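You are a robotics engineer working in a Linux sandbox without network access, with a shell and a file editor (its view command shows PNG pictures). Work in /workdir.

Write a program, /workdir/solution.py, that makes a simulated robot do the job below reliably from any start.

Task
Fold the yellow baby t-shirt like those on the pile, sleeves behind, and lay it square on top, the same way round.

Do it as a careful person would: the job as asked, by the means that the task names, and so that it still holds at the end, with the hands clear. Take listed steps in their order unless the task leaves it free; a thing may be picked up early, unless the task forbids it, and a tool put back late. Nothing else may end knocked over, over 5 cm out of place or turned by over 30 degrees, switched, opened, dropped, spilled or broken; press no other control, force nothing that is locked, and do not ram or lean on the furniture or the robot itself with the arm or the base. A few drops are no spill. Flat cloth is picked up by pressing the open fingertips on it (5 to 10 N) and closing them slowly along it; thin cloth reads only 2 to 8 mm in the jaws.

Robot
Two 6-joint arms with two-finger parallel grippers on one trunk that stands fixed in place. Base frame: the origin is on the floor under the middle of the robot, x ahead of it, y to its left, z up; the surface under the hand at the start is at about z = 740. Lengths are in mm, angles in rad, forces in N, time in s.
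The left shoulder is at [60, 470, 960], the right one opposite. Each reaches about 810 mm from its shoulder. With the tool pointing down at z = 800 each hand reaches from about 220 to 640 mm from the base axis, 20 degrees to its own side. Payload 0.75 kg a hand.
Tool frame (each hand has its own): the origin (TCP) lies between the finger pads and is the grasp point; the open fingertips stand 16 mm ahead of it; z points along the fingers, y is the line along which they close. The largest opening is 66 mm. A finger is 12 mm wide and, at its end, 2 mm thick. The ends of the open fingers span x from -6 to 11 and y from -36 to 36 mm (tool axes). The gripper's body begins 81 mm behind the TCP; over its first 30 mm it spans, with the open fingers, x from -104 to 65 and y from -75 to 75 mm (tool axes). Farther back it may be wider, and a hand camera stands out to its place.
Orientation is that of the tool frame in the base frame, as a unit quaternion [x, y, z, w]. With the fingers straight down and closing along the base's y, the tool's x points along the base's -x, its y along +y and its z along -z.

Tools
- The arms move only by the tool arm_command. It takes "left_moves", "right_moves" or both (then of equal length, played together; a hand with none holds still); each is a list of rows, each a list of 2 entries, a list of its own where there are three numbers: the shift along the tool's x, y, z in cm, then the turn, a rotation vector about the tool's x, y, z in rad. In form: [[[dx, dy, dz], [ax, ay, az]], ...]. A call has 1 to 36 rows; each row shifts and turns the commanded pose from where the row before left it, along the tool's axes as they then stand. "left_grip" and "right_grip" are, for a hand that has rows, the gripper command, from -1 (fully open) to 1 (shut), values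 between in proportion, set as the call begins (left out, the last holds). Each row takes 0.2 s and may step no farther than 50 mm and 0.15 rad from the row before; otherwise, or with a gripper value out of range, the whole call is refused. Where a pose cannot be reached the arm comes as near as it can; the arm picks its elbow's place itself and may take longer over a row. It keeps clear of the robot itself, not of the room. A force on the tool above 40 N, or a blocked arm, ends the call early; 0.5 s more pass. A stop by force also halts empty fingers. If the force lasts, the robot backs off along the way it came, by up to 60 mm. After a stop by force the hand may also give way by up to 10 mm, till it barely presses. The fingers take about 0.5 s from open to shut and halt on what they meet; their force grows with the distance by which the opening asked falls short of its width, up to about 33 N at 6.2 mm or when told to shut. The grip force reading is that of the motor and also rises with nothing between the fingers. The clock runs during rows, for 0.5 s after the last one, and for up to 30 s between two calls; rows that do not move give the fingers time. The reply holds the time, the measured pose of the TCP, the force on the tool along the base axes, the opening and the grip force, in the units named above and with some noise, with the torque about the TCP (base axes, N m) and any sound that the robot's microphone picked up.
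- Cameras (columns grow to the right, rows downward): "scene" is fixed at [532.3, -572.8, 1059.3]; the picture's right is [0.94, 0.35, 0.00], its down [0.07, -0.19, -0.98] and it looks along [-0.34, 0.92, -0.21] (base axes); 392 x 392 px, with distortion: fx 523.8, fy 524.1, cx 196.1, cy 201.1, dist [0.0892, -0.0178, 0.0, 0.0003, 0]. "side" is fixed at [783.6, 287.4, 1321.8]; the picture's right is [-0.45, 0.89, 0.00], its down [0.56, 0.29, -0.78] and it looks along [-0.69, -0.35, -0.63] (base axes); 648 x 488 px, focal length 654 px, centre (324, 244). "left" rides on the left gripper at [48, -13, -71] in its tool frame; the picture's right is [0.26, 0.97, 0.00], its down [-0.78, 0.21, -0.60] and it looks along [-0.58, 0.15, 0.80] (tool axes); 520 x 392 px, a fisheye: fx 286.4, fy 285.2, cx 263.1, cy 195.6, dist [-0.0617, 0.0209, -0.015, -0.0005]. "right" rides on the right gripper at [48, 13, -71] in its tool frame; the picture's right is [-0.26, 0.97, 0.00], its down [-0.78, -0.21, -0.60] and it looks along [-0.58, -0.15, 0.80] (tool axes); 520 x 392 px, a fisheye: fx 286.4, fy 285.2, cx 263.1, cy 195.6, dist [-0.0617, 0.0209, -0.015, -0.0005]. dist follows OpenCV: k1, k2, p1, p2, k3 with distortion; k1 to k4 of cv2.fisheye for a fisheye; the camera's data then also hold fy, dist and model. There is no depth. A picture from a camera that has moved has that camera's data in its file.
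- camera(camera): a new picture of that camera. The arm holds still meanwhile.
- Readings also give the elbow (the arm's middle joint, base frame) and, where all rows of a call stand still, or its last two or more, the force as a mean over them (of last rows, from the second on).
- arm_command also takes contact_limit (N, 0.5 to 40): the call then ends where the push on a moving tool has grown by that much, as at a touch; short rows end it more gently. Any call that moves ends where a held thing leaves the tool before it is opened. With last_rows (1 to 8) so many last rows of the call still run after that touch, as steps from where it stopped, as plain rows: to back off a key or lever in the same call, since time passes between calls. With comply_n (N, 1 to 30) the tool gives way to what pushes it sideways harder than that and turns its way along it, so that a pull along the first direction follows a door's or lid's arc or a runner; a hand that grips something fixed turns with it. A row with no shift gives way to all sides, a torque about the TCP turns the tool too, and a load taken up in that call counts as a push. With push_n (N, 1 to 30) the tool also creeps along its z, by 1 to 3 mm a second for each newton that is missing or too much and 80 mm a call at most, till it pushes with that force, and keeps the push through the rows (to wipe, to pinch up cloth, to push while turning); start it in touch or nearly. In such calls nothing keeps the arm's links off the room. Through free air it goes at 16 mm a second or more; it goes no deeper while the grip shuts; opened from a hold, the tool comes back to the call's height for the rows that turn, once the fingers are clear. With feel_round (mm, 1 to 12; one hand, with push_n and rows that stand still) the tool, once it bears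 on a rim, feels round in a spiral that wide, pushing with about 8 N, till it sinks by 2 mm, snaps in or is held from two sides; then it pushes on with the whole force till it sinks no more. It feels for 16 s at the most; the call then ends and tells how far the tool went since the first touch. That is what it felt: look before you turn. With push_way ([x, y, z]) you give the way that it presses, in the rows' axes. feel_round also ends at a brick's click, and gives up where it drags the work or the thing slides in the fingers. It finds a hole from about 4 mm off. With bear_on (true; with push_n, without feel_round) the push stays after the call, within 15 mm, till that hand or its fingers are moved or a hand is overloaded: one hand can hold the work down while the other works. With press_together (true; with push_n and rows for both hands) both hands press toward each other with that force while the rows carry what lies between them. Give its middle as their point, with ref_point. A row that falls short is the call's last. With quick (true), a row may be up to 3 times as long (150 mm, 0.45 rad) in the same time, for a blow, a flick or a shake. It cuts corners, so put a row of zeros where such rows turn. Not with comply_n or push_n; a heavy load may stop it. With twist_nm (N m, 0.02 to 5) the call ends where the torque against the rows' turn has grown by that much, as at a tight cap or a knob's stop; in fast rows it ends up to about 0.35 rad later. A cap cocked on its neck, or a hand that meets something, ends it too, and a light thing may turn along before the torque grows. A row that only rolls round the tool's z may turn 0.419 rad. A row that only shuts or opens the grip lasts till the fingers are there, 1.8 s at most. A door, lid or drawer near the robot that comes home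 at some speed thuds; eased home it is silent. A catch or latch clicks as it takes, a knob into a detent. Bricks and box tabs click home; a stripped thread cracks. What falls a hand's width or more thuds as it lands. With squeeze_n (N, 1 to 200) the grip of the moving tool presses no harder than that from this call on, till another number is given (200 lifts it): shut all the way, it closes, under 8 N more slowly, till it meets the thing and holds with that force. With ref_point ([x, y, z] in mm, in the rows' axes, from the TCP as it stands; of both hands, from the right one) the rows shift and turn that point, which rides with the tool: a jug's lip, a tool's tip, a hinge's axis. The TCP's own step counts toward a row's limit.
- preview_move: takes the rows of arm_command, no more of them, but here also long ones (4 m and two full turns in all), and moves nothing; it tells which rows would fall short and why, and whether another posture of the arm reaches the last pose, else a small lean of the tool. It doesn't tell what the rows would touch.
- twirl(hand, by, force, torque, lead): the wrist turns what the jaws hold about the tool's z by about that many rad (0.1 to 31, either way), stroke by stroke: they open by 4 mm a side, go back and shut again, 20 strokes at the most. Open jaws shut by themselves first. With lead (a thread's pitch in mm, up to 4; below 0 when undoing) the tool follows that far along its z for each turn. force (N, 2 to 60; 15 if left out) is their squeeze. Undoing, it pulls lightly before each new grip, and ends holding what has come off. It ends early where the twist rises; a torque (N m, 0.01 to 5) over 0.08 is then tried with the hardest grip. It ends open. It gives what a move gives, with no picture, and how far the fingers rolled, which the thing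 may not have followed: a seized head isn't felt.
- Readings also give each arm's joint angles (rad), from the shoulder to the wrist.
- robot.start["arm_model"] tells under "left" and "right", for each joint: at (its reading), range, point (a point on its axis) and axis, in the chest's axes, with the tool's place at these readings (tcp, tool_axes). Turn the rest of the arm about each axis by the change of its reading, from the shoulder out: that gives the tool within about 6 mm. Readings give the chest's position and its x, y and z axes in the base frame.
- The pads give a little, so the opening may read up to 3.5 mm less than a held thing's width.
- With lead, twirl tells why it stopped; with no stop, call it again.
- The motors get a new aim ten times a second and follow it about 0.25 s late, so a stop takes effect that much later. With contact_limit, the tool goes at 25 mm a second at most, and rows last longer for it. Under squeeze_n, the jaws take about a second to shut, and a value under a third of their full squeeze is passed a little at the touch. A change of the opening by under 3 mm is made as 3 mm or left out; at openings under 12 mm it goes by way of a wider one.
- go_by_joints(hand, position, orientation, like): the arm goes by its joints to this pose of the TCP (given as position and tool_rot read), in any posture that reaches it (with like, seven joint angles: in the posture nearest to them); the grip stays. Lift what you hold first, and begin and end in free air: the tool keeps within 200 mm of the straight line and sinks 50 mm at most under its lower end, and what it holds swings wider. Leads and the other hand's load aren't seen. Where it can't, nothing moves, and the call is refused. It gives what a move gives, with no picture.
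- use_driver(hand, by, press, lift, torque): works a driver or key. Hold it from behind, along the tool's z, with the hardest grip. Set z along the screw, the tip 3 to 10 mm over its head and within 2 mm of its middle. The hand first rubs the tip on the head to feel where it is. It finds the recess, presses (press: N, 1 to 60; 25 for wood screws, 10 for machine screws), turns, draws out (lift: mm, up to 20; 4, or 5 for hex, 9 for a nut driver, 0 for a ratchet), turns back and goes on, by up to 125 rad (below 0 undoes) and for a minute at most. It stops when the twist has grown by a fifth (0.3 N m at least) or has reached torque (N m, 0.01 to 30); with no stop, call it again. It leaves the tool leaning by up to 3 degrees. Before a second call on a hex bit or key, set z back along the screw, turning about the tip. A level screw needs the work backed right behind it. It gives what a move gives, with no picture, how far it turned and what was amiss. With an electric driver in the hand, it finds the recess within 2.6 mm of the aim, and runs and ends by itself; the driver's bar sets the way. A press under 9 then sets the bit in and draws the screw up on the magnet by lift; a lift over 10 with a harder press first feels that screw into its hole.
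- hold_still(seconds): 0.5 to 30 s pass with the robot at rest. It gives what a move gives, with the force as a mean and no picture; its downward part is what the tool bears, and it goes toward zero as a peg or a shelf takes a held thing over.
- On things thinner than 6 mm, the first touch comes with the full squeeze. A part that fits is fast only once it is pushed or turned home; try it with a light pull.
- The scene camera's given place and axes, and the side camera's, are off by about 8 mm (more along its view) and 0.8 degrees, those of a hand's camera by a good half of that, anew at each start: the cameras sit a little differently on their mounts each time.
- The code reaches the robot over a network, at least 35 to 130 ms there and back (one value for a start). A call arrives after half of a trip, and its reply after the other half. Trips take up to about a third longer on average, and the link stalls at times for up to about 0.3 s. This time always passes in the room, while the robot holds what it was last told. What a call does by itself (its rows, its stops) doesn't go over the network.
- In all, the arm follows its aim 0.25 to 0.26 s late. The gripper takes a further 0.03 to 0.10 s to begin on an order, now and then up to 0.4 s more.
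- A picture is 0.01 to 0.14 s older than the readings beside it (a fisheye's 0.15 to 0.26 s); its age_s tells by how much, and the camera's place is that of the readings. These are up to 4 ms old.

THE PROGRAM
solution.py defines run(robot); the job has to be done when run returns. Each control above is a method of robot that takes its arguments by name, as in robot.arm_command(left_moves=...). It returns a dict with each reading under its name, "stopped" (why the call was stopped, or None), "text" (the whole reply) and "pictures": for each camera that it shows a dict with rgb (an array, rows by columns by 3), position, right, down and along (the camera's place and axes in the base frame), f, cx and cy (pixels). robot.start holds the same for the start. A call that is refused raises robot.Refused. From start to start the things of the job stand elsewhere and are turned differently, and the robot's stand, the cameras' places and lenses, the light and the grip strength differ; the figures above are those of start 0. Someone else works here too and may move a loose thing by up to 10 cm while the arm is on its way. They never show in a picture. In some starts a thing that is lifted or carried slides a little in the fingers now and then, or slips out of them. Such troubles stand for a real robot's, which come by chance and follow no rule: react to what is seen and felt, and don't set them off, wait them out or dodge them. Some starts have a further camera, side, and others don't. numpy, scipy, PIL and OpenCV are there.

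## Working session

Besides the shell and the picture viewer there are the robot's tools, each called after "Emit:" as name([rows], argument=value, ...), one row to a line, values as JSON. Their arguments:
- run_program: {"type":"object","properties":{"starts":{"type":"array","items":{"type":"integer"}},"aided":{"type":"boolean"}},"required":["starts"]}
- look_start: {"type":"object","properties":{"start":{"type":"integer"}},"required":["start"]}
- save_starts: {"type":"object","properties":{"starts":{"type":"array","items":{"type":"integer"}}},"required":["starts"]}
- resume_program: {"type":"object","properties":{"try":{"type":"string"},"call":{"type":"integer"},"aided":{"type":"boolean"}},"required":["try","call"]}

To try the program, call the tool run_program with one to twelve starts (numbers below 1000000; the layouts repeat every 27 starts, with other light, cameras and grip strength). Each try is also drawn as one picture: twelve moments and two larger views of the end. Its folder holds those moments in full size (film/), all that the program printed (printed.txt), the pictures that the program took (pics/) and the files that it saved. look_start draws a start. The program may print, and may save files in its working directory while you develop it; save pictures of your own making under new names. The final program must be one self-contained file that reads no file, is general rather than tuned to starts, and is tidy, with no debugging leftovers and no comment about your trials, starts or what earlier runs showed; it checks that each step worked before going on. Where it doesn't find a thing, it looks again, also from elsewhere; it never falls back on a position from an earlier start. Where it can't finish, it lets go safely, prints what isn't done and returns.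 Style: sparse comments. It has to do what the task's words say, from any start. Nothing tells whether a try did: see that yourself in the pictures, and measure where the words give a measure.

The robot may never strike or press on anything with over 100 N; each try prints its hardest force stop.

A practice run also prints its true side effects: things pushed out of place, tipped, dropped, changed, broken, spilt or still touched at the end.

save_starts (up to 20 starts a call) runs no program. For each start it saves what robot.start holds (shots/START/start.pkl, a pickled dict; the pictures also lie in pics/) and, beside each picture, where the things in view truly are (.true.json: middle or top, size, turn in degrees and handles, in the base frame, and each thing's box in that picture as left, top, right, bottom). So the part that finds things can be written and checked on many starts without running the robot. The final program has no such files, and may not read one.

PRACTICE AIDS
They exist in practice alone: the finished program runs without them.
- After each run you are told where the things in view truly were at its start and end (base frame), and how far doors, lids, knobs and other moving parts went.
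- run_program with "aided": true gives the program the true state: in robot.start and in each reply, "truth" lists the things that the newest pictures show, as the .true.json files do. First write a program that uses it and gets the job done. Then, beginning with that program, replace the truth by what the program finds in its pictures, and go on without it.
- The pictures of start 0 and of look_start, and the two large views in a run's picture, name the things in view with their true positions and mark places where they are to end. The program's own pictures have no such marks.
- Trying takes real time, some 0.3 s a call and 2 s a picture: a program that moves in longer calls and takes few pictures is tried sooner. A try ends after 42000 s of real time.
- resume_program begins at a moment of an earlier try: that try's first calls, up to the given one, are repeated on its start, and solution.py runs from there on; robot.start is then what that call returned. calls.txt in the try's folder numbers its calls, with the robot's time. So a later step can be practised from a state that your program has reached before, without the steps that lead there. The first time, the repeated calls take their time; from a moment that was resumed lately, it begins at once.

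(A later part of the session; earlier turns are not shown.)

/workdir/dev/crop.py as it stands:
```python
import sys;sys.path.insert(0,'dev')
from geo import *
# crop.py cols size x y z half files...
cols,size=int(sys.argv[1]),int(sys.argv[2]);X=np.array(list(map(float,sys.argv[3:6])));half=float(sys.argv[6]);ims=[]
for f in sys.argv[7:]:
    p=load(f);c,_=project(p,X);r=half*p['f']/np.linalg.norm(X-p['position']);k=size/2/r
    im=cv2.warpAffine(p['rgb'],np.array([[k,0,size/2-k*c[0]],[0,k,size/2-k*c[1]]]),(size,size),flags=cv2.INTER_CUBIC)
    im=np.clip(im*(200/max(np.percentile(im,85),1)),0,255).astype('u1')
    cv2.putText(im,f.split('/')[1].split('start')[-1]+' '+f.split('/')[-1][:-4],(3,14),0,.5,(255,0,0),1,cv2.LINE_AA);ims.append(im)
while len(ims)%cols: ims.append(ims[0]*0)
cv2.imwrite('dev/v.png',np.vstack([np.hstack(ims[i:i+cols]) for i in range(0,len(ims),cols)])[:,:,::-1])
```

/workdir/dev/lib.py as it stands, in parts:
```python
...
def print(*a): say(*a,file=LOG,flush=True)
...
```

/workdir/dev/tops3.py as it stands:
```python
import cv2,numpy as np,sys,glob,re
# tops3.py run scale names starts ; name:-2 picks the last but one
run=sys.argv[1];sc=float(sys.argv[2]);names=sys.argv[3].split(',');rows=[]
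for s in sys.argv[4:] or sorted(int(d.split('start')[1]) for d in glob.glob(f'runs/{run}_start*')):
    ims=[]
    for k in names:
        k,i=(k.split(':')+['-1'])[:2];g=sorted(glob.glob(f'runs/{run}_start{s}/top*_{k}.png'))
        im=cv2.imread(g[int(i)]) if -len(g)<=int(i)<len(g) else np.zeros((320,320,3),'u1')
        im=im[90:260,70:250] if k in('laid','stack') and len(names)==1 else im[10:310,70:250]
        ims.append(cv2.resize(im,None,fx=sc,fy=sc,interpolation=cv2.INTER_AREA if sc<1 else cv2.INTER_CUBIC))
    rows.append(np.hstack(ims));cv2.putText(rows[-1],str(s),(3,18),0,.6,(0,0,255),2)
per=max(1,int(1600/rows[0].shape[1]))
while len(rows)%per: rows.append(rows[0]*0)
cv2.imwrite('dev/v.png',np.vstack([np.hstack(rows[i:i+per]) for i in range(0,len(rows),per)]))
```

View /workdir/dev/v.png

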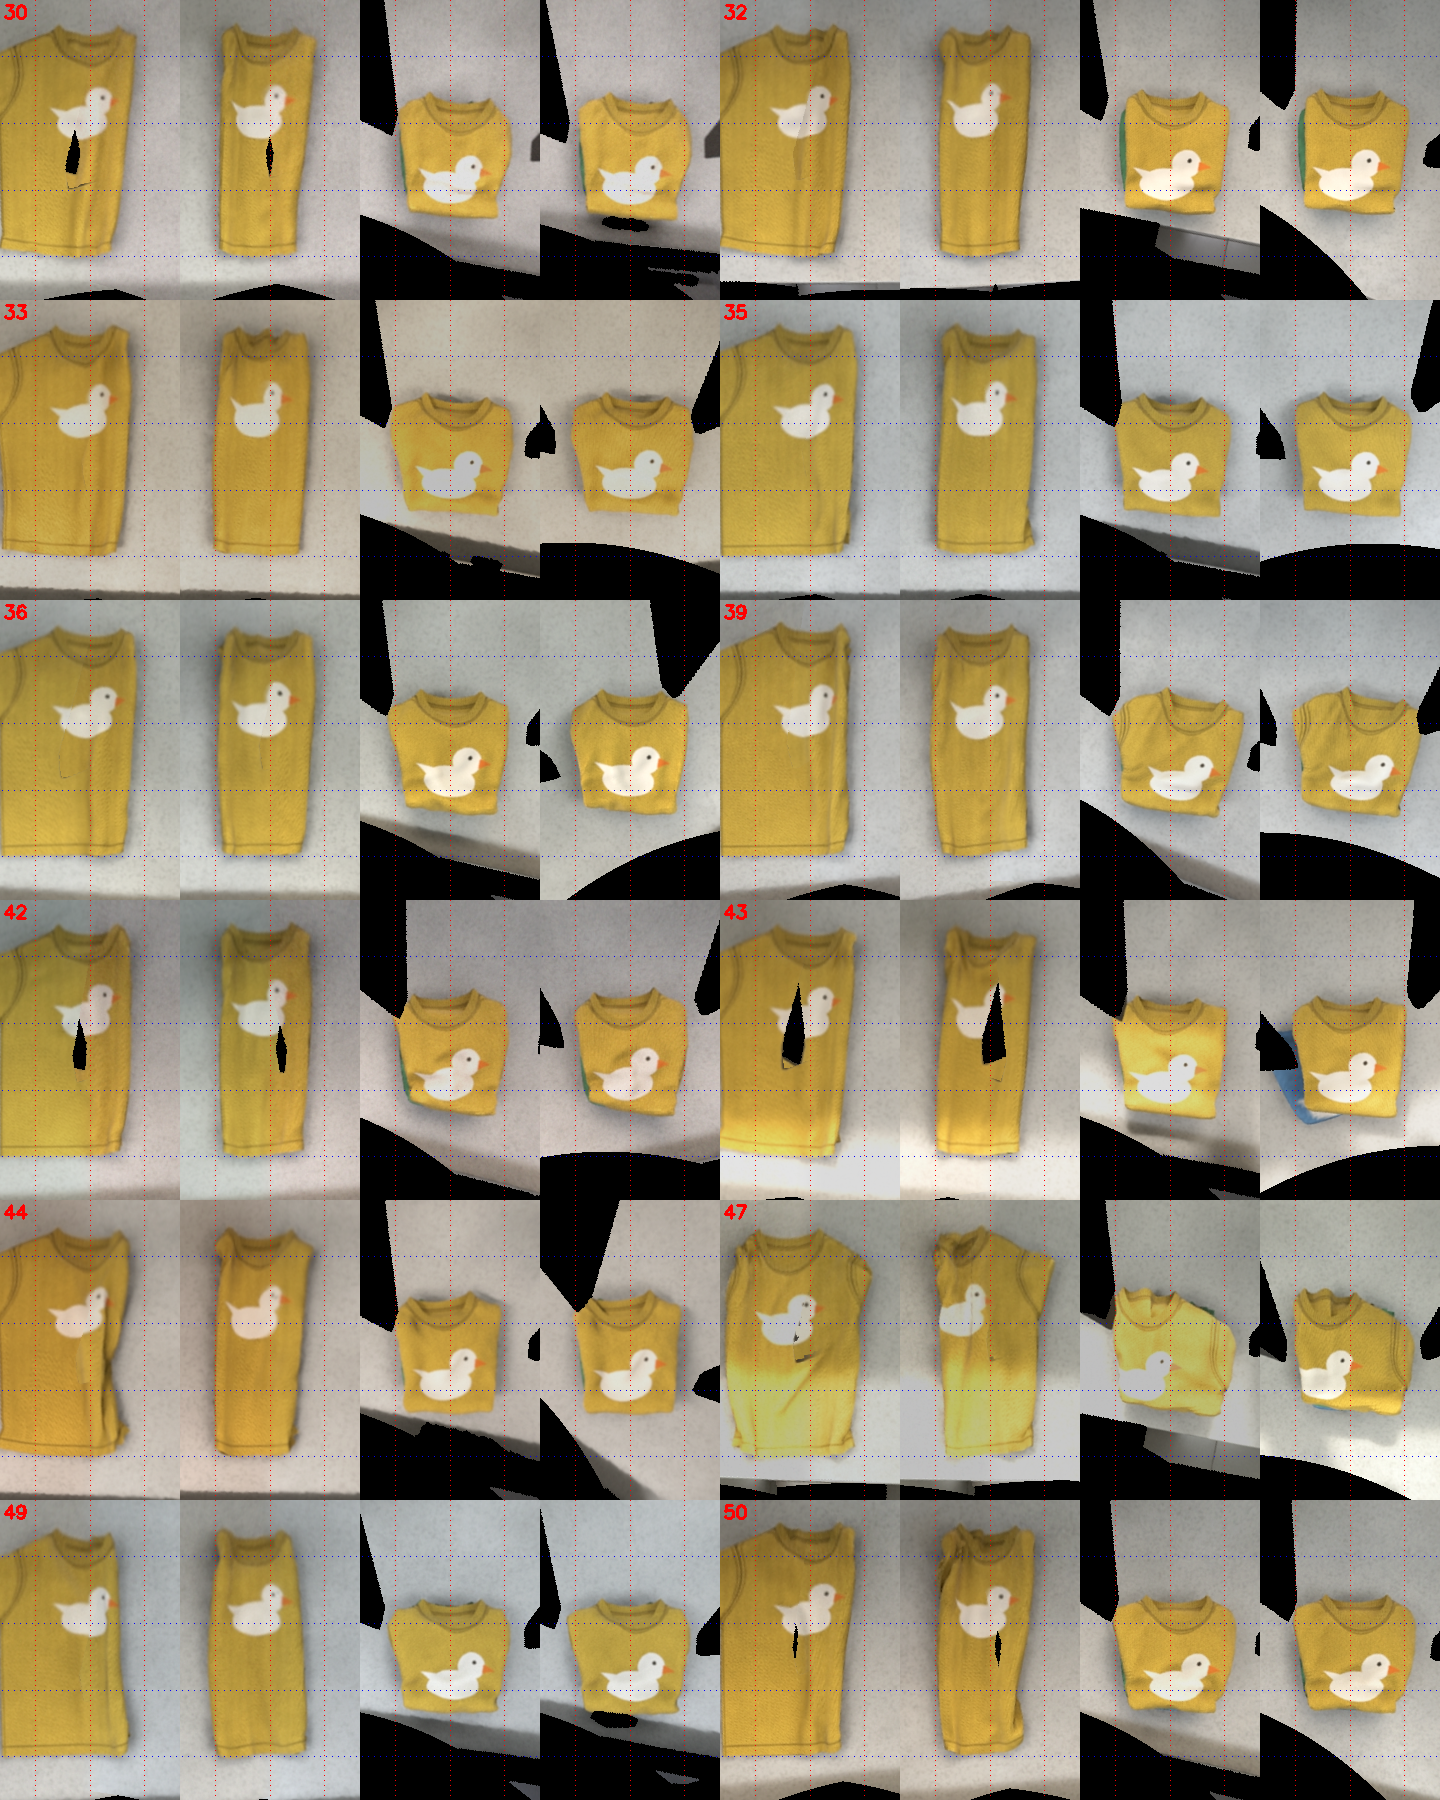

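```bash
cd /workdir && for s in 30 32 33 35 36 39 42 43 44 47 49 50; do echo "== $s"; grep -E '^## (bite|held|side1|again|hover)' runs/019_start$s/log.txt | sed -E 's/ \[[-0-9. ]+\]\]/]/g; s/^## //' | tr '\n' ';' | cut -c1-900; echo; done; grep -n -B3 -A3 -E 'stopp|reach|left the' runs/019_start44/log.txt | cut -c1-260
```

```text
== 30
hover yellow 0.79 [-1.2 0.56] -0.08;bite l:[2.2] r:[3.2];again 0.65 <267 61 -3.2>;hover yellow 0.64 [-2.0 -3.8] 1.7;bite r:[3.6] l:[4.4];bite r:[3.6];bite r:[4.2];held [4.0 4.2];again 0.61 <256 5 0.9>;side1 [[33 47 55 63 67]];hover yellow 0.69 [-3.3 1.5] -0.95;bite l:[5.6] r:[5.0];held [5.2 4.4];again 0.74 <255 27 -0.5>;hover green 0.61 [0.44 -1.9] -1.2;hover yellow 0.57 [-2.3 -8.0] 0.75;bite l:[6.2] r:[6.4];hover yellow 0.60 [-4.7 7.1] -3.7;

== 32
hover yellow 0.76 [0.72 0.28] 0.23;bite l:[2.2] r:[3.1];again 0.61 <268 63 -4.1>;hover yellow 0.77 [-7.2 -6.7] 2.2;bite r:[3.4] l:[5.1];bite r:[4.8];held [4.3 4.8];again 0.66 <264 11 0.2>;side1 [[39 49 55 61 57]];hover yellow 0.81 [-3.4 -2.4] -0.16;bite l:[5.2] r:[4.0];held [5.1 3.9];again 0.73 <268 36 -2.5>;hover green 0.60 [-1.1 -1.2] -1.1;hover yellow 0.67 [-3.8 2.6] -0.95;bite l:[6.5] r:[6.1];hover yellow 0.55 [-5.6 0.75] -3.0;

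== 33
hover yellow 0.78 [-0.26 0.93] 0.05;bite l:[2.3] r:[3.0];again 0.69 <267 59 -2.2>;hover yellow 0.74 [-2.2 -4.1] 1.3;bite r:[5.0] l:[5.0];held [3.3 4.3];again 0.60 <269 5 2.5>;side1 [[41 51 57 61 57]];hover yellow 0.79 [-3.0 1.5] -0.17;bite l:[5.6] r:[4.3];held [5.3 4.0];again 0.76 <272 24 2.0>;hover green 0.63 [-1.7 -1.5] -0.78;hover yellow 0.65 [1.4 -4.0] 0.35;bite l:[5.9] r:[7.9];hover yellow 0.58 [-0.10 4.5] -3.3;

== 35
hover yellow 1.0 [-2.0 -0.48] 0.01;bite l:[3.6] r:[2.8];again 0.79 <275 54 -2.9>;hover yellow 0.78 [-3.4 -2.1] 1.4;bite r:[4.2] l:[4.2];held [4.0 4.0];again 0.70 <266 8 0.9>;side1 [[58 61 65 69 67]];hover yellow 0.79 [-3.5 -0.03] -0.03;bite l:[4.2] r:[4.2];held [4.0 4.0];again 0.82 <263 28 0.6>;hover green 0.62 [-1.5 -2.3] -0.56;hover yellow 0.59 [0.31 4.9] -1.5;bite l:[7.0] r:[6.4];hover yellow 0.38 [-6.5 -4.1] -5.1;

== 36
hover yellow 1.00 [-2.0 1.8] -0.34;bite l:[3.4] r:[3.2];again 0.67 <280 29 1.6>;hover yellow 0.53 [-12 -0.35] 0.95;bite r:[5.0] l:[5.2];held [4.3 5.0];again 0.78 <274 -5 3.5>;side1 [[51 55 63 69 67]];hover yellow 0.68 [-3.7 0.98] -1.0;bite l:[6.7] r:[7.7];held [3.4 3.6];again 0.76 <272 18 0.6>;hover green 0.58 [1.4 -1.4] -1.1;hover yellow 0.47 [-6.1 0.36] -1.9;bite l:[7.0] r:[7.2];hover yellow 0.36 [-1.6 4.5] -0.77;

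== 39
hover yellow 0.73 [0.08 -3.3] 0.28;bite r:[2.6] l:[3.4];again 0.67 <268 70 -7.9>;hover yellow 0.47 [1.2 -2.0] 0.18;bite r:[4.4] l:[4.7];held [4.4 4.7];again 0.90 <257 31 -5.3>;side1 [[53 55 55 57 59]];hover yellow 0.62 [-5.8 3.4] -2.1;bite l:[5.2] r:[4.9];held [4.9 4.4];again 0.72 <263 56 -8.5>;hover green 0.61 [1.3 2.3] -1.5;hover yellow 0.61 [-3.1 2.8] -1.4;bite l:[6.8] r:[6.5];hover yellow 0.64 [-1.6 1.5] -4.6;

== 42
hover yellow 0.97 [-1.7 -2.6] 0.28;bite l:[2.6] r:[2.6];again 0.76 <279 69 -6.5>;hover yellow 0.75 [-2.8 -3.3] -0.04;bite r:[4.1] l:[4.9];held [3.8 4.6];again 0.68 <272 28 -2.9>;side1 [[47 55 61 61 59]];hover yellow 0.79 [-2.7 1.8] -0.51;bite l:[4.9] r:[4.3];held [4.9 4.1];again 0.74 <277 51 -4.3>;hover green 0.60 [-0.36 1.3] 0.01;hover yellow 0.61 [-4.2 2.4] -1.7;bite l:[5.2] r:[6.4];hover yellow 0.33 [-3.7 -7.8] -4.0;hover yellow 0.55 [0.88 1.9] -2.5;

== 43
hover yellow 0.84 [1.5 -0.77] 0.04;bite l:[2.9] r:[3.6];again 0.71 <268 53 -1.4>;hover yellow 0.83 [0.81 0.52] 0.76;bite r:[4.3] l:[4.3];held [4.0 4.2];again 0.69 <270 -6 5.4>;side1 [[43 49 57 65 65]];hover yellow 0.76 [-1.5 2.0] -0.17;bite l:[4.5] r:[3.8];held [4.3 3.8];again 0.84 <275 14 4.8>;hover green 0.62 [-1.1 2.5] -0.41;hover yellow 0.58 [-0.29 -4.4] 1.1;bite l:[6.9] r:[6.6];hover yellow 0.33 [-0.46 7.1] 0.49;

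== 44
hover yellow 0.78 [1.0 1.1] -0.14;bite l:[2.6] r:[3.2];again 0.53 <268 56 -1.7>;hover yellow 0.61 [-2.2 -3.7] 1.6;bite r:[5.1] l:[3.5];bite l:[3.5];bite l:[4.2];held [3.2 3.8];again 0.56 <281 5 1.9>;side1 [[50 35 43 55 59]];hover yellow 0.61 [-5.2 0.78] -1.4;bite l:[4.5] r:[4.8];held [4.2 4.2];again 0.52 <276 22 0.5>;hover green 0.60 [-2.2 -4.2] -2.5;hover yellow 0.54 [-3.1 3.8] -2.5;bite l:[6.1] r:[8.0];hover yellow 0.46 [-2.6 1.1] 0.67;

== 47
hover yellow 0.68 [0.34 4.4] -0.49;bite l:[2.1] r:[2.7];again 0.64 <264 59 -3.2>;hover yellow 0.76 [-4.1 -1.7] 1.2;bite r:[4.4] l:[4.4];held [3.4 4.2];again 0.56 <260 12 -0.7>;side1 [[71 83 89 91 79]];hover yellow 0.69 [-7.5 1.5] -0.96;bite r:[2.3] l:[3.4];bite r:[3.4] l:[3.6];bite r:[3.8] l:[4.4];held [3.1 4.2];again 0.70 <262 -34 3.8>;side1 [[66 71 75 87 77]];hover yellow 0.63 [-2.9 7.0] -0.80;bite l:[5.0] r:[4.4];held [4.8 4.2];again 0.44 <261 -28 2.9>;hover yellow 0.55 [0.09 8.2] -1.4;bite l:[4.4] r:[4.0];held [4.2 4.0];again 0.49 <260 -6 1.7>;hover green 0.56 [-3.5 -7.8] -1.9;hover yellow 0.49 [-2.2 12] -3.7;bite l:[5.5] r:[3.4];bite r:[4.0];bite r:[3.6];hover yellow 0.62 [-7.2 -9.2] -0.26;

== 49
hover yellow 0.57 [2.5 -2.9] 0.23;bite r:[2.5] l:[3.4];again 0.46 <242 41 1.4>;hover yellow 0.92 [-7.9 12] -1.7;bite l:[3.7] r:[4.0];again 0.47 <283 68 -3.6>;hover yellow 0.46 [1.7 0.07] 0.84;bite r:[3.7] l:[4.7];held [3.4 4.3];again 0.66 <281 22 -2.9>;side1 [[57 49 45 43 37]];hover yellow 0.63 [-1.8 2.5] -0.79;bite l:[3.4] r:[4.7];bite l:[4.0];held [4.0 4.3];again 0.63 <284 41 -3.8>;hover green 0.60 [-2.2 -7.5] -2.1;hover yellow 0.65 [-1.4 1.2] -1.2;bite l:[6.8] r:[6.8];hover yellow 0.52 [-4.4 -6.2] 2.9;

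== 50
hover yellow 0.80 [0.48 -2.1] 0.26;bite r:[2.4] l:[3.2];again 0.76 <267 73 -6.9>;hover yellow 0.76 [0.06 -0.56] -0.14;bite r:[4.0] l:[4.6];held [3.8 4.4];again 0.78 <252 38 -5.3>;side1 [[45 47 55 65 67]];hover yellow 0.71 [-2.1 0.49] -0.32;bite l:[5.6] r:[5.0];held [5.4 4.8];again 0.79 <264 56 -4.1>;hover green 0.54 [1.6 7.6] -2.4;hover yellow 0.60 [0.38 4.9] -1.4;bite l:[6.4] r:[6.0];hover yellow 0.65 [-1.4 0.73] -2.8;

31-t=55.8 n1  | l [293 -16 738] e[ 2 -5 12] 1.7 F[0 0 9] op 3.5
32-## bite l:[3.5 [0.59 -0.89 -1.8]]
33-t=56.9 n2  | l [286  -9 738] e[-4  2 -8] 0.8 F[ 2 -4 -1] op 51.8
34:t=58.2 n2  | l [285  -9 751] e[0 0 0] 0.0 F[ 3 -8 -3] op 60.2 left hand out of reach, approached as far as the arm can: row 1 (row 1: the arm would meet the other arm; short by 9.0 mm and 0.0 rad)
35:t=59.0 n1  | l [284  -9 750] e[0 0 0] 0.0 F[ 3 -7 -2] op 60.2 left hand out of reach, approached as far as the arm can: row 1 (row 1: the arm would meet the other arm; short by 5.0 mm and 0.017 rad)
36-t=61.2 n8 push | l [287 -16 739] e[  3  -8 -11] 2.2 F[-2  2  8] op 60.2
37-t=67.0 n1  | l [290 -16 738] e[ 6 -7 11] 2.4 F[0 2 7] op 4.2
38-## bite l:[4.2 [-1.8 -0.91 -1.6]]
```

```bash
cd /workdir && awk '/## push/{f=1} f' runs/019_start43/log.txt | cut -c1-210; for s in 30 32 33 35 36 39 42 43 44 47 49 50; do echo -n "$s: "; awk '/## hover/{getline a; getline b; getline c; if (a !~ /\| l /) print b " ## " c}' runs/019_start$s/log.txt | sed -E 's/t=[0-9.]+ n[0-9]+ +\| r //g; s/ op [0-9.]+//g' | tr '\n' ';'; echo; done
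```

```text
## push <352 -153 5.0> 90 -6.5
t=82.6 n12  | r [ 386 -518  860] e[-9  2  0] 1.0 F[0 1 2] op 65.7
## hover green 0.62 [-1.1 2.5] -0.41
t=83.9 n3  | r [ 391 -516  747] e[-5  1 -1] 0.9 F[ 1 -1  2] op 65.7
t=84.7 n1  | r [ 393 -512  742] e[-4  4 -3] 1.2 F[-2  1  2] op 65.7
t=88.5 n16  | r [ 363 -236  742] e[-2 -3 -3] 0.3 F[ 4  0 -4] op 65.7
t=89.9 n4  | r [ 362 -252  854] e[-5 -1 -6] 0.7 F[ 0  0 -2] op 65.7
t=93.9 n17  | r [ 340 -136 1000] e[-2 -7  0] 0.5 F[-5 -5 -2] op 65.7
## pile 0.66 <346 -158 10.9>
t=95.6 n5  | l [ 352  155 1021] e[2 0 1] 0.3 F[-6  4 -3] op 66.0 | r [ 346  -98 1020] e[-4 -3  0] 0.6 F[-6 -6 -3] op 65.7
## strip <273 38 0.4>
   T {'centre': [454.0, 37.0, 749.0], 'corners': [[594.0, -28.0, 760.0], [614.0, 93.0, 748.0], [280.0, 96.0, 751.0], [286.0, -27.0, 750.0]], 'top_z': 770.0, 'own_corners': [[289.0, 33.0, 742.0], [283.0, 20.0, 7
   T {'centre': [342.0, -156.0, 770.0], 'yaw': -81.0}
   T {'centre': [342.0, -154.0, 750.0], 'yaw': -83.0}
t=100.0 n17  | l [439  85 830] e[ 0 -3 -1] 0.4 F[-4  3  1] op 66.0 | r [434 -15 829] e[-6 -4 -2] 0.7 F[-6 -4  2] op 65.7
## hover yellow 0.58 [-0.29 -4.4] 1.1
t=101.5 n3  | l [443  83 761] e[ 4 -5  3] 0.5 F[0 0 2] op 66.0 | r [438 -13 762] e[-1 -2  4] 0.1 F[0 0 2] op 65.7
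t=102.3 n1  | l [439  87 756] e[0 0 0] 0.4 F[ 2 -2  0] op 66.0 | r [437 -13 756] e[-2 -3  0] 0.5 F[-5 -4  2] op 65.7
t=104.5 n8 push | l [442  85 750] e[ 3 -3 -6] 1.4 F[-5  3 11] op 66.0 | r [440 -10 740] e[  0   0 -16] 0.4 F[-6 -4  8] op 65.5
t=110.0 n1  | l [444  84 750] e[ 5 -3 12] 1.5 F[-3  0  8] op 6.9 | r [442 -10 740] e[ 3  1 13] 0.8 F[-3 -2  6] op 6.6
## bite l:[6.9 [2.6 -0.51 4.2]] r:[6.6 [0.01 -2.5 -5.5]]
t=113.3 n13  | l [440  88 952] e[ -2   3 -13] 1.1 F[ 0 -1 -3] op 6.9 | r [441 -11 951] e[ -1  -4 -14] 2.0 F[ 1  1 -3] op 6.5
t=115.8 n9  | l [432 -90 962] e[ 1  5 -3] 0.8 F[-5  7  0] op 6.8 | r [ 449 -185  960] e[ 1  0 -5] 0.7 F[7 4 0] op 6.5
   T {'centre': [442.0, -140.0, 906.0], 'corners': [[494.0, -203.0, 841.0], [460.0, -68.0, 827.0], [395.0, -97.0, 828.0], [397.0, -207.0, 850.0]], 'top_z': 994.0, 'own_corners': [[433.0, -129.0, 823.0], [429.0,
   T {'centre': [342.0, -156.0, 770.0], 'yaw': -81.0}
   T {'centre': [342.0, -154.0, 750.0], 'yaw': -83.0}
t=119.5 n15  | l [ 274 -122  800] e[10  5  4] 0.7 F[1 0 1] op 6.8 | r [ 286 -221  798] e[ 4 -3  2] 0.6 F[ 4  1 -2] op 6.5
t=125.1 n1  | l [ 275 -122  800] e[10  5  4] 0.9 F[ 1 -1  1] op 32.9 | r [ 286 -221  798] e[ 4 -4  2] 0.8 F[3 1 0] op 33.4
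t=126.5 n4  | l [252 -56 924] e[ 1  2 -6] 1.0 F[ 1 -5 -1] op 32.9 | r [ 293 -287  928] e[-2 -1 -2] 0.7 F[ 0  0 -3] op 33.4
t=129.5 n12  | l [ 349  258 1017] e[-1  3 -3] 0.6 F[-5  2 -2] op 32.9
t=133.5 n17  | r [ 339 -140 1003] e[ 3 -7  3] 0.7 F[-3 -5 -2] op 66.0
## laid -101 77 [[69 73 79 73] [72 77 83 85]]
   T {'centre': [330.0, -161.0, 797.0], 'corners': [[419.0, -221.0, 804.0], [386.0, -59.0, 782.0], [250.0, -107.0, 801.0], [258.0, -237.0, 800.0]], 'top_z': 824.0, 'own_corners': [[399.0, -123.0, 788.0], [387.0
   T {'centre': [342.0, -156.0, 770.0], 'yaw': -81.0}
   T {'centre': [342.0, -154.0, 750.0], 'yaw': -83.0}
## push <424 -418 -19.2> -90 8.2
t=137.1 n14  | r [337 -58 865] e[ 3 -6  5] 0.4 F[ -3 -10   0] op 66.0
## hover yellow 0.33 [-0.46 7.1] 0.49
t=138.4 n3  | r [336 -58 758] e[ 2 -3 10] 0.6 F[1 1 1] op 66.0
t=139.2 n1  | r [336 -59 752] e[ 1 -2  7] 0.7 F[-2 -3  2] op 66.0
t=143.0 n16  | r [ 459 -334  756] e[ 1 10 11] 1.5 F[-6  1  9] op 65.5
t=144.5 n4  | r [ 461 -329  851] e[-3 -2 -9] 1.7 F[ 0  0 -2] op 66.0
t=148.5 n17  | r [ 409 -392  995] e[-5  1 -5] 1.3 F[-1  0 -3] op 66.0
## stack 0.77 <424 -412 -26.5>
   T {'centre': [409.0, -405.0, 797.0], 'corners': [[514.0, -356.0, 784.0], [376.0, -313.0, 801.0], [306.0, -424.0, 798.0], [447.0, -505.0, 804.0]], 'top_z': 823.0, 'own_corners': [[488.0, -415.0, 788.0], [445.
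   T {'centre': [423.0, -406.0, 770.0], 'yaw': -116.0}
   T {'centre': [427.0, -362.0, 750.0], 'yaw': -95.0}
30: [ 350 -496  748] e[-1  1  3] 1.2 F[-1  0  2] ## [ 356 -230  748] e[-1 -1  3] 0.8 F[-3 -3  1];[337 -54 747] e[ 2 -3  2] 0.7 F[-3 -6  2] ## [ 311 -313  748] e[-6  5  3] 0.8 F[ 2  4 -2];
32: [ 490 -607  746] e[0 0 1] 0.8 F[0 0 2] ## [ 350 -230  746] e[-5 -3  1] 0.5 F[-3 -2  3];[328 -57 742] e[ 1 -5 -3] 0.8 F[ 3  5 -1] ## [ 409 -438  749] e[-1  5  4] 0.7 F[2 3 0];
33: [ 424 -515  744] e[-4  3 -1] 1.2 F[-2  0  2] ## [ 362 -232  743] e[ 1 -2 -2] 0.4 F[ 3  1 -3];[342 -53 748] e[ 1 -3  3] 0.5 F[-4 -8  2] ## [ 433 -333  742] e[-4  3 -3] 0.6 F[ 3  2 -1];
35: [ 422 -520  744] e[-4  2 -1] 1.3 F[-4  1  2] ## [ 363 -237  742] e[-1  0 -3] 0.3 F[ 4  2 -4];[337 -62 750] e[ 0 -4  5] 0.2 F[-4 -8  2] ## [ 470 -343  748] e[-6  3  3] 0.8 F[-5 -3  3];
36: [ 364 -535  742] e[-2  1 -3] 1.5 F[-1  0  3] ## [ 363 -247  740] e[-5 -3 -5] 1.1 F[ 5  0 -3];[343 -65 752] e[0 0 7] 1.6 F[1 2 2] ## [ 462 -378  746] e[1 4 1] 1.8 F[-4 -2  2];
39: [ 463 -443  739] e[-4  0 -6] 1.4 F[-3  0  2] ## [ 389 -213  738] e[ 4 -1 -7] 1.0 F[3 1 0];[341 -37 745] e[-1  0  0] 0.2 F[-5 -9  1] ## [ 474 -258  744] e[-2  3 -1] 0.9 F[-5 -4  3];
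42: [ 371 -365  748] e[0 0 3] 1.2 F[ 1 -1  2] ## [ 397 -215  745] e[-7 -5  0] 0.4 F[-1 -2  1];[352 -40 748] e[-1 -3  3] 0.5 F[-4 -9  1] ## [ 377 -239  741] e[-5 -1 -4] 0.5 F[ 4  5 -4];[ 350 -419  750] e[1 0 5] 1.2 F[1 0 2] ## [ 339 -337  745] e[-6 -2  0] 0.7 F[-2 -2  0];
43: [ 393 -512  742] e[-4  4 -3] 1.2 F[-2  1  2] ## [ 363 -236  742] e[-2 -3 -3] 0.3 F[ 4  0 -4];[336 -59 752] e[ 1 -2  7] 0.7 F[-2 -3  2] ## [ 459 -334  756] e[ 1 10 11] 1.5 F[-6  1  9];
44: [ 450 -483  747] e[-4  1  2] 0.9 F[-6  0  2] ## [ 348 -231  748] e[-1 -4  3] 0.6 F[-4 -3  2];[318 -53 751] e[ 3 -1  6] 0.8 F[1 2 2] ## [ 336 -342  746] e[-2  2  1] 0.5 F[ 2  2 -4];
47: [ 531 -597  746] e[2 1 1] 0.9 F[ 2 -1  1] ## [ 356 -280  744] e[-3 -5 -1] 1.1 F[ 4  1 -3];[337 -98 750] e[-2  3  5] 2.0 F[1 2 2] ## [ 516 -408  741] e[ 1  9 -4] 2.3 F[-6 -1  2];
49: [ 347 -403  746] e[0 1 1] 1.5 F[ 1 -1  3] ## [ 336 -224  743] e[-1 -3 -2] 0.6 F[-3 -2  1];[318 -39 746] e[2 0 1] 0.5 F[ -5 -10   2] ## [ 303 -224  743] e[ 3  4 -2] 0.6 F[ 2  4 -3];
50: [ 450 -396  739] e[-4  1 -6] 1.0 F[-3  0  2] ## [ 354 -208  736] e[ 1  2 -9] 0.6 F[4 1 0];[324 -30 744] e[ 0 -2 -1] 0.6 F[-4 -8  2] ## [ 394 -223  737] e[-3  1 -8] 0.5 F[ 3  5 -3];
```

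View /workdir/runs/019_start43/film.png

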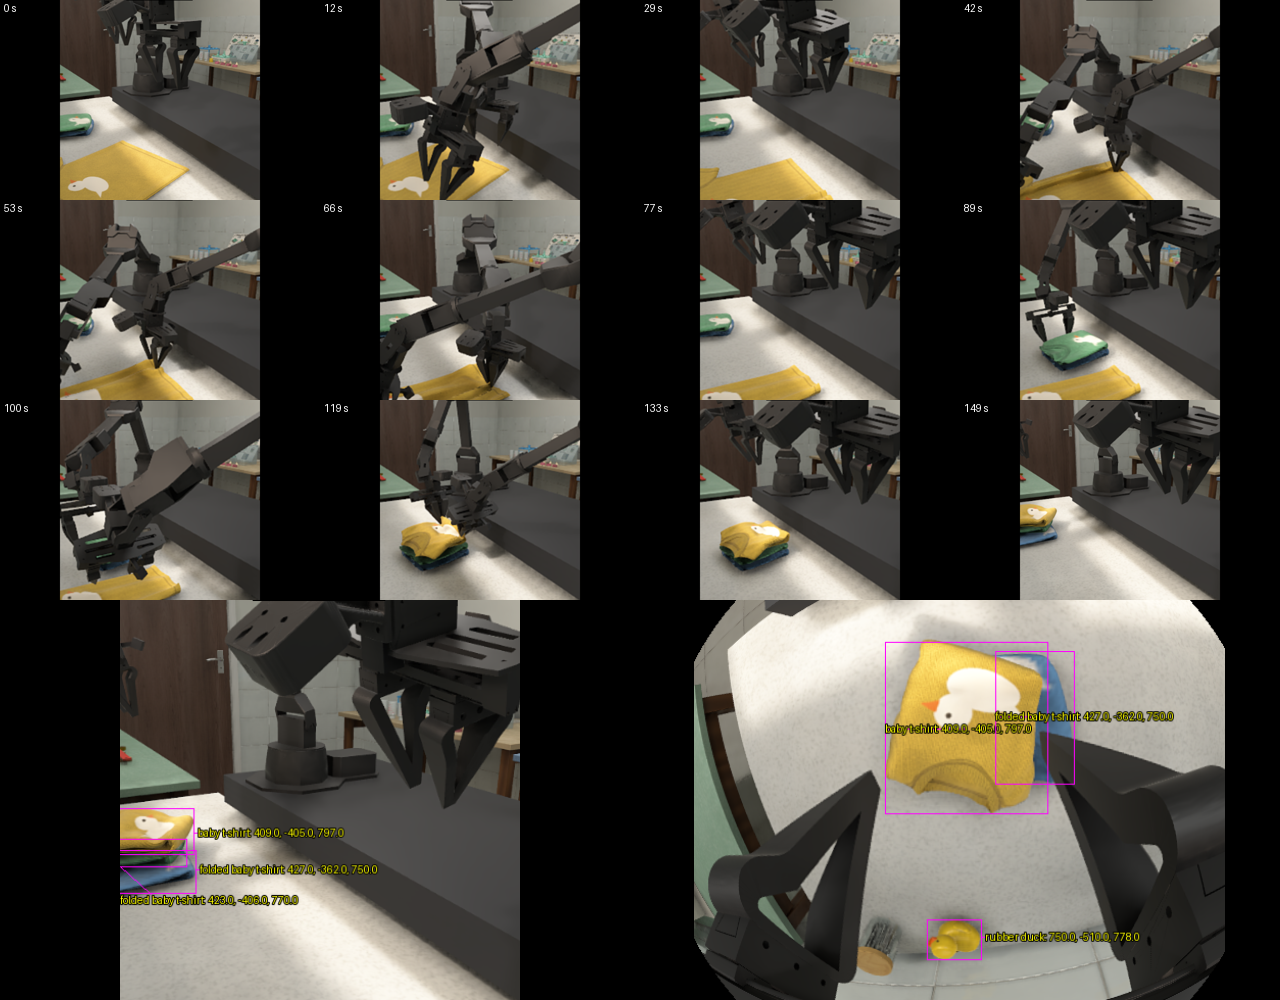

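```bash
cd /workdir && cat > dev/an1.py <<'E'
import sys,glob,re,ast,numpy as np
for d in sorted(glob.glob('runs/01[79]_start*'))if len(sys.argv)<2 else sorted(glob.glob(f'runs/{sys.argv[1]}_start*')):
    L=open(d+'/log.txt').read().split('\n');i=max(k for k,l in enumerate(L) if l.startswith('## strip'))
    x,y,h=map(float,re.findall(r'-?[\d.]+',L[i])[:3]);c,s=np.cos(np.radians(h)),np.sin(np.radians(h));A=np.array([[c,s],[-s,c]])
    T=lambda k:ast.literal_eval(L[k][5:])
    t=T(i+1);loc=lambda p:np.r_[(np.array(p[:2])-[x,y])@A.T,p[2]-740].round().astype(int)
    j=max(k for k,l in enumerate(L) if l.startswith('## laid'));v=list(map(float,re.findall(r'-?[\d.]+',L[j])));n=(len(v)-2)//2
    u=T(j+1);g=T(j+2);c,s=np.cos(np.radians(g['yaw']+90)),np.sin(np.radians(g['yaw']+90));B=np.array([[c,s],[-s,c]])
    pl=lambda p:np.r_[(np.array(p[:2])-g['centre'][:2])@B.T,p[2]-740].round().astype(int)
    f=lambda P,m:' '.join('%d,%d'%tuple(m(p)[:2]) for p in P)
    print(d[5:].replace('_start',':'),'strip own',f(t['own_corners'],loc),'n',loc(t['neck'])[1],'| W',[int(a+b) for a,b in zip(v[2:2+n],v[2+n:])],'| laid own',f(u['own_corners'],pl),'n',f([u['neck']],pl),'c',f(u.get('corners',[]),pl),'top',u['top_z'])
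E
python3 dev/an1.py; F=""; for s in 39 36 50 33 32 43 44 35; do fs=$(ls runs/019_start$s/pics/*_side.png | tail -3 | head -2); F="$F $fs"; done; python3 dev/crop.py 4 400 380 -140 850 170 $F
```

```text
017:0 strip own 16,19 16,-20 282,48 288,-3 n 3 | W [154, 172, 176] | laid own 49,50 51,-37 47,13 54,20 n 80,-10 c  top 817.0
017:1 strip own 18,9 17,-14 286,21 275,29 n 3 | W [162, 184, 204] | laid own 63,54 57,-74 67,-29 52,15 n 83,-7 c  top 816.0
017:10 strip own 24,19 12,-36 274,34 272,-30 n 3 | W [161, 184, 192] | laid own 45,63 58,-60 39,-6 55,-2 n 83,-11 c  top 823.0
017:13 strip own 8,0 12,-6 281,33 262,-24 n 6 | W [143, 172, 194] | laid own 61,58 49,-39 47,12 57,27 n 74,-4 c  top 815.0
017:14 strip own 18,4 27,3 293,22 283,-16 n 18 | W [148, 172, 184] | laid own 55,29 51,-27 58,-3 40,-10 n 75,13 c  top 816.0
017:18 strip own 11,12 13,-29 268,-7 267,15 n 7 | W [158, 182, 194] | laid own 78,76 44,-60 47,-13 56,14 n 88,4 c  top 817.0
017:19 strip own 17,-2 18,-7 281,-8 285,-29 n 2 | W [143, 160, 168] | laid own 61,12 57,-35 41,8 47,-35 n 71,-5 c  top 814.0
017:2 strip own 28,6 24,-11 245,-30 289,-13 n 3 | W [148, 168, 170] | laid own 42,72 45,-24 -14,-30 55,14 n 79,-2 c  top 817.0
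017:21 strip own 12,50 24,-54 267,19 272,-18 n 5 | W [174, 196, 182] | laid own 39,103 34,-88 19,-22 36,-15 n 83,-8 c  top 820.0
017:24 strip own 31,-3 21,-20 275,4 292,-39 n 8 | W [150, 172, 180] | laid own 48,64 43,-46 54,-5 63,-3 n 84,14 c  top 814.0
017:4 strip own 7,19 5,-22 250,22 274,-27 n 4 | W [160, 182, 196] | laid own 69,80 50,-67 49,-7 69,20 n 84,-17 c  top 817.0
017:7 strip own 4,26 7,-35 266,-18 270,-26 n 1 | W [157, 194, 168] | laid own 47,82 37,-90 30,7 49,25 n 81,14 c  top 818.0
019:30 strip own 17,-5 11,-9 259,6 275,-34 n 4 | W [135, 154, 166, 160] | laid own 39,27 46,-41 35,-8 47,-35 n 76,-12 c 52,-93 64,79 -87,59 -93,-67 top 818.0
019:32 strip own 13,0 13,-9 274,42 263,-18 n 6 | W [141, 146, 152, 158] | laid own 60,22 47,-35 41,22 29,-24 n 83,-1 c 70,-86 80,66 -79,62 -89,-63 top 818.0
019:33 strip own 17,4 2,-22 263,-26 283,-8 n -1 | W [150, 162, 180, 180] | laid own 41,38 47,-52 47,-8 55,1 n 77,-8 c 67,-85 66,88 -86,59 -83,-69 top 820.0
019:35 strip own 10,8 18,-57 274,22 277,-17 n 6 | W [146, 156, 168, 164] | laid own 55,26 50,-37 25,-11 50,-28 n 74,0 c 61,-86 69,83 -86,66 -89,-71 top 816.0
019:36 strip own 4,12 17,-34 260,42 269,-1 n 8 | W [140, 154, 172, 180] | laid own 54,52 35,-38 38,18 48,-8 n 84,1 c 72,-84 65,93 -81,63 -88,-67 top 817.0
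019:39 strip own 11,7 13,-44 274,48 279,-15 n 2 | W [154, 166, 184, 196] | laid own 60,40 49,-58 55,2 76,32 n 85,-36 c 64,-106 58,91 -72,66 -89,-71 top 817.0
019:42 strip own -4,9 7,-2 246,2 273,-14 n 10 | W [130, 148, 164, 160] | laid own 60,16 37,-44 29,-4 51,-33 n 81,10 c 70,-82 88,58 -74,55 -88,-65 top 819.0
019:43 strip own 16,-5 10,-18 259,-45 281,-16 n 10 | W [141, 150, 162, 158] | laid own 61,24 41,-32 11,-54 54,-18 n 73,7 c 66,-76 59,89 -83,63 -96,-67 top 824.0
019:44 strip own 10,-6 25,-51 280,46 265,-31 n 9 | W [136, 140, 150, 156] | laid own 55,30 43,-18 43,38 26,-27 n 78,16 c 76,-69 56,89 -89,60 -82,-66 top 822.0
019:47 strip own 20,-27 18,-67 285,-52 290,-25 n 64 | W [121, 102, 182, 152] | laid own 61,-19 34,-71 5,-90 55,-41 n 90,32 c 36,-96 98,73 -75,69 -87,-75 top 817.0
019:49 strip own 2,18 16,-46 247,41 245,-34 n -1 | W [147, 156, 178, 170] | laid own 54,76 44,-51 34,19 40,1 n 71,-2 c 66,-77 61,82 -85,63 -80,-74 top 815.0
019:50 strip own 12,-5 31,-22 274,39 277,-14 n 5 | W [146, 162, 176, 180] | laid own 65,41 49,-50 63,-11 51,-8 n 78,-10 c 66,-96 63,80 -78,57 -86,-64 top 814.0
```

View /workdir/dev/v.png

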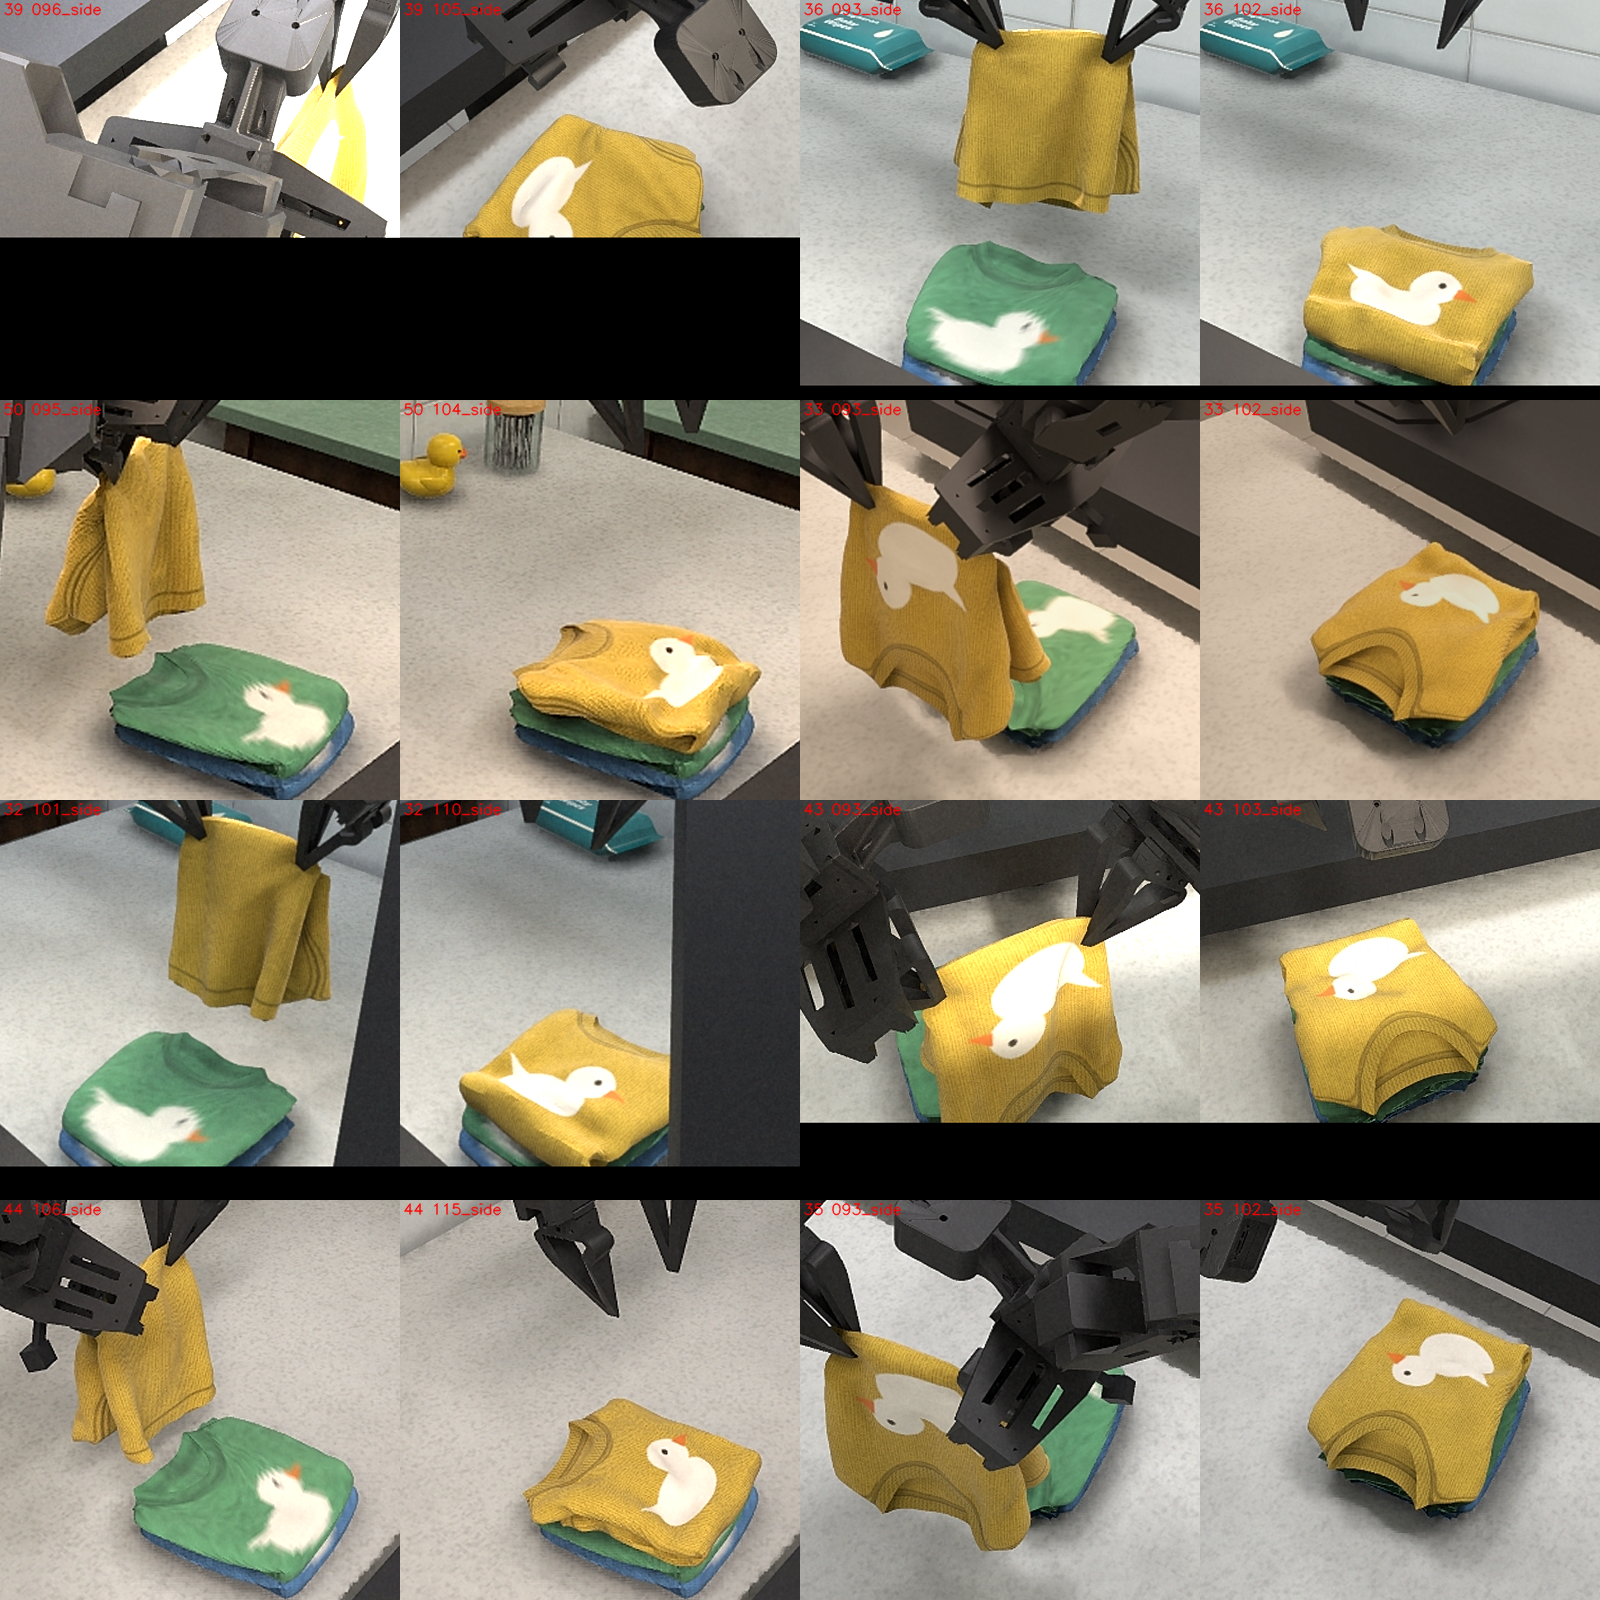

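```bash
cd /workdir && cat > dev/an2.py <<'E'
import sys,glob,re,ast,numpy as np
for d in sorted(glob.glob(f'runs/{sys.argv[1]}_start*')):
    L=open(d+'/log.txt').read().split('\n');i=max(k for k,l in enumerate(L) if l.startswith('## strip'))
    Ts=[(k,ast.literal_eval(l[5:])) for k,l in enumerate(L) if l.startswith('   T') and k>i]
    ys=[(k,t) for k,t in Ts if 'neck' in t];g=[t for k,t in Ts if 'yaw' in t][2]
    c,s=np.cos(np.radians(g['yaw']+90)),np.sin(np.radians(g['yaw']+90));B=np.array([[c,s],[-s,c]])
    pl=lambda p:np.r_[(np.array(p[:2])-g['centre'][:2])@B.T,p[2]-740].round().astype(int)
    f=lambda P:' '.join('%d,%d,%d'%tuple(pl(p)) for p in P)
    k,t=ys[1];tips=[list(map(float,m.split())) for m in re.findall(r'[lr] \[([-\d ]+)\]',[l for l in L[:k] if l.startswith('t=')][-1])]
    print(d[-2:],'tips',f(tips),'| n',f([t['neck']]),'| c',f(t['corners']),'| own',f(t['own_corners']))
E
python3 dev/an2.py 019; python3 dev/tops3.py 019 2.2 strip,laid 39 36 50 32
```

```text
30 tips 103,47,228 100,-40,221 | n 124,1,83 | c 147,-76,105 153,65,97 68,65,96 61,-46,95 | own 80,21,92 87,-27,82 84,3,109 110,-31,118
32 tips 102,45,227 103,-42,221 | n 117,12,74 | c 135,-69,90 142,67,88 77,64,99 58,-44,99 | own 91,25,84 89,-18,86 109,38,126 99,-15,118
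33 tips 106,48,226 103,-42,220 | n 128,-1,73 | c 136,-80,94 138,75,84 61,75,99 37,-56,102 | own 86,35,90 68,-50,82 108,-15,108 104,-1,92
35 tips 94,45,226 96,-41,218 | n 128,3,75 | c 142,-79,99 137,76,86 59,60,91 55,-56,91 | own 86,22,78 85,-36,85 96,-9,116 103,-28,112
36 tips 103,42,224 105,-45,220 | n 116,11,65 | c 139,-65,94 120,94,89 49,65,95 63,-58,100 | own 76,47,76 98,-27,94 79,20,104 100,-6,100
39 tips 97,43,224 96,-45,222 | n 112,-29,72 | c 136,-92,99 112,84,110 51,56,90 49,-68,99 | own 81,32,79 84,-54,88 81,5,99 90,27,79
42 tips 100,39,221 102,-48,219 | n 117,16,74 | c 155,-54,86 134,75,103 55,33,87 63,-56,100 | own 88,20,66 90,-23,92 72,-4,101 120,-22,110
43 tips 99,51,222 101,-45,220 | n 119,6,79 | c 143,-70,101 130,68,87 62,50,88 46,-59,110 | own 94,12,83 83,-33,92 127,-43,153 115,-18,111
44 tips 102,37,227 103,-31,221 | n 137,24,84 | c 130,-52,98 131,67,89 52,66,102 60,-51,90 | own 87,23,90 84,-12,85 103,47,108 94,-23,115
47 tips 107,45,226 103,-35,215 | n 137,25,87 | c 160,-78,155 144,65,151 102,82,223 81,-59,114 | own 73,-24,88 79,-57,104 118,-77,147 120,-36,107
49 tips 94,48,223 99,-38,222 | n 118,-6,79 | c 134,-67,93 106,91,110 53,75,91 55,-58,92 | own 83,62,76 93,-47,81 103,18,110 83,-3,107
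50 tips 102,39,222 105,-47,215 | n 120,-4,73 | c 115,-101,92 133,75,93 57,63,88 57,-57,84 | own 82,40,74 84,-47,69 105,-3,90 97,-10,104
```

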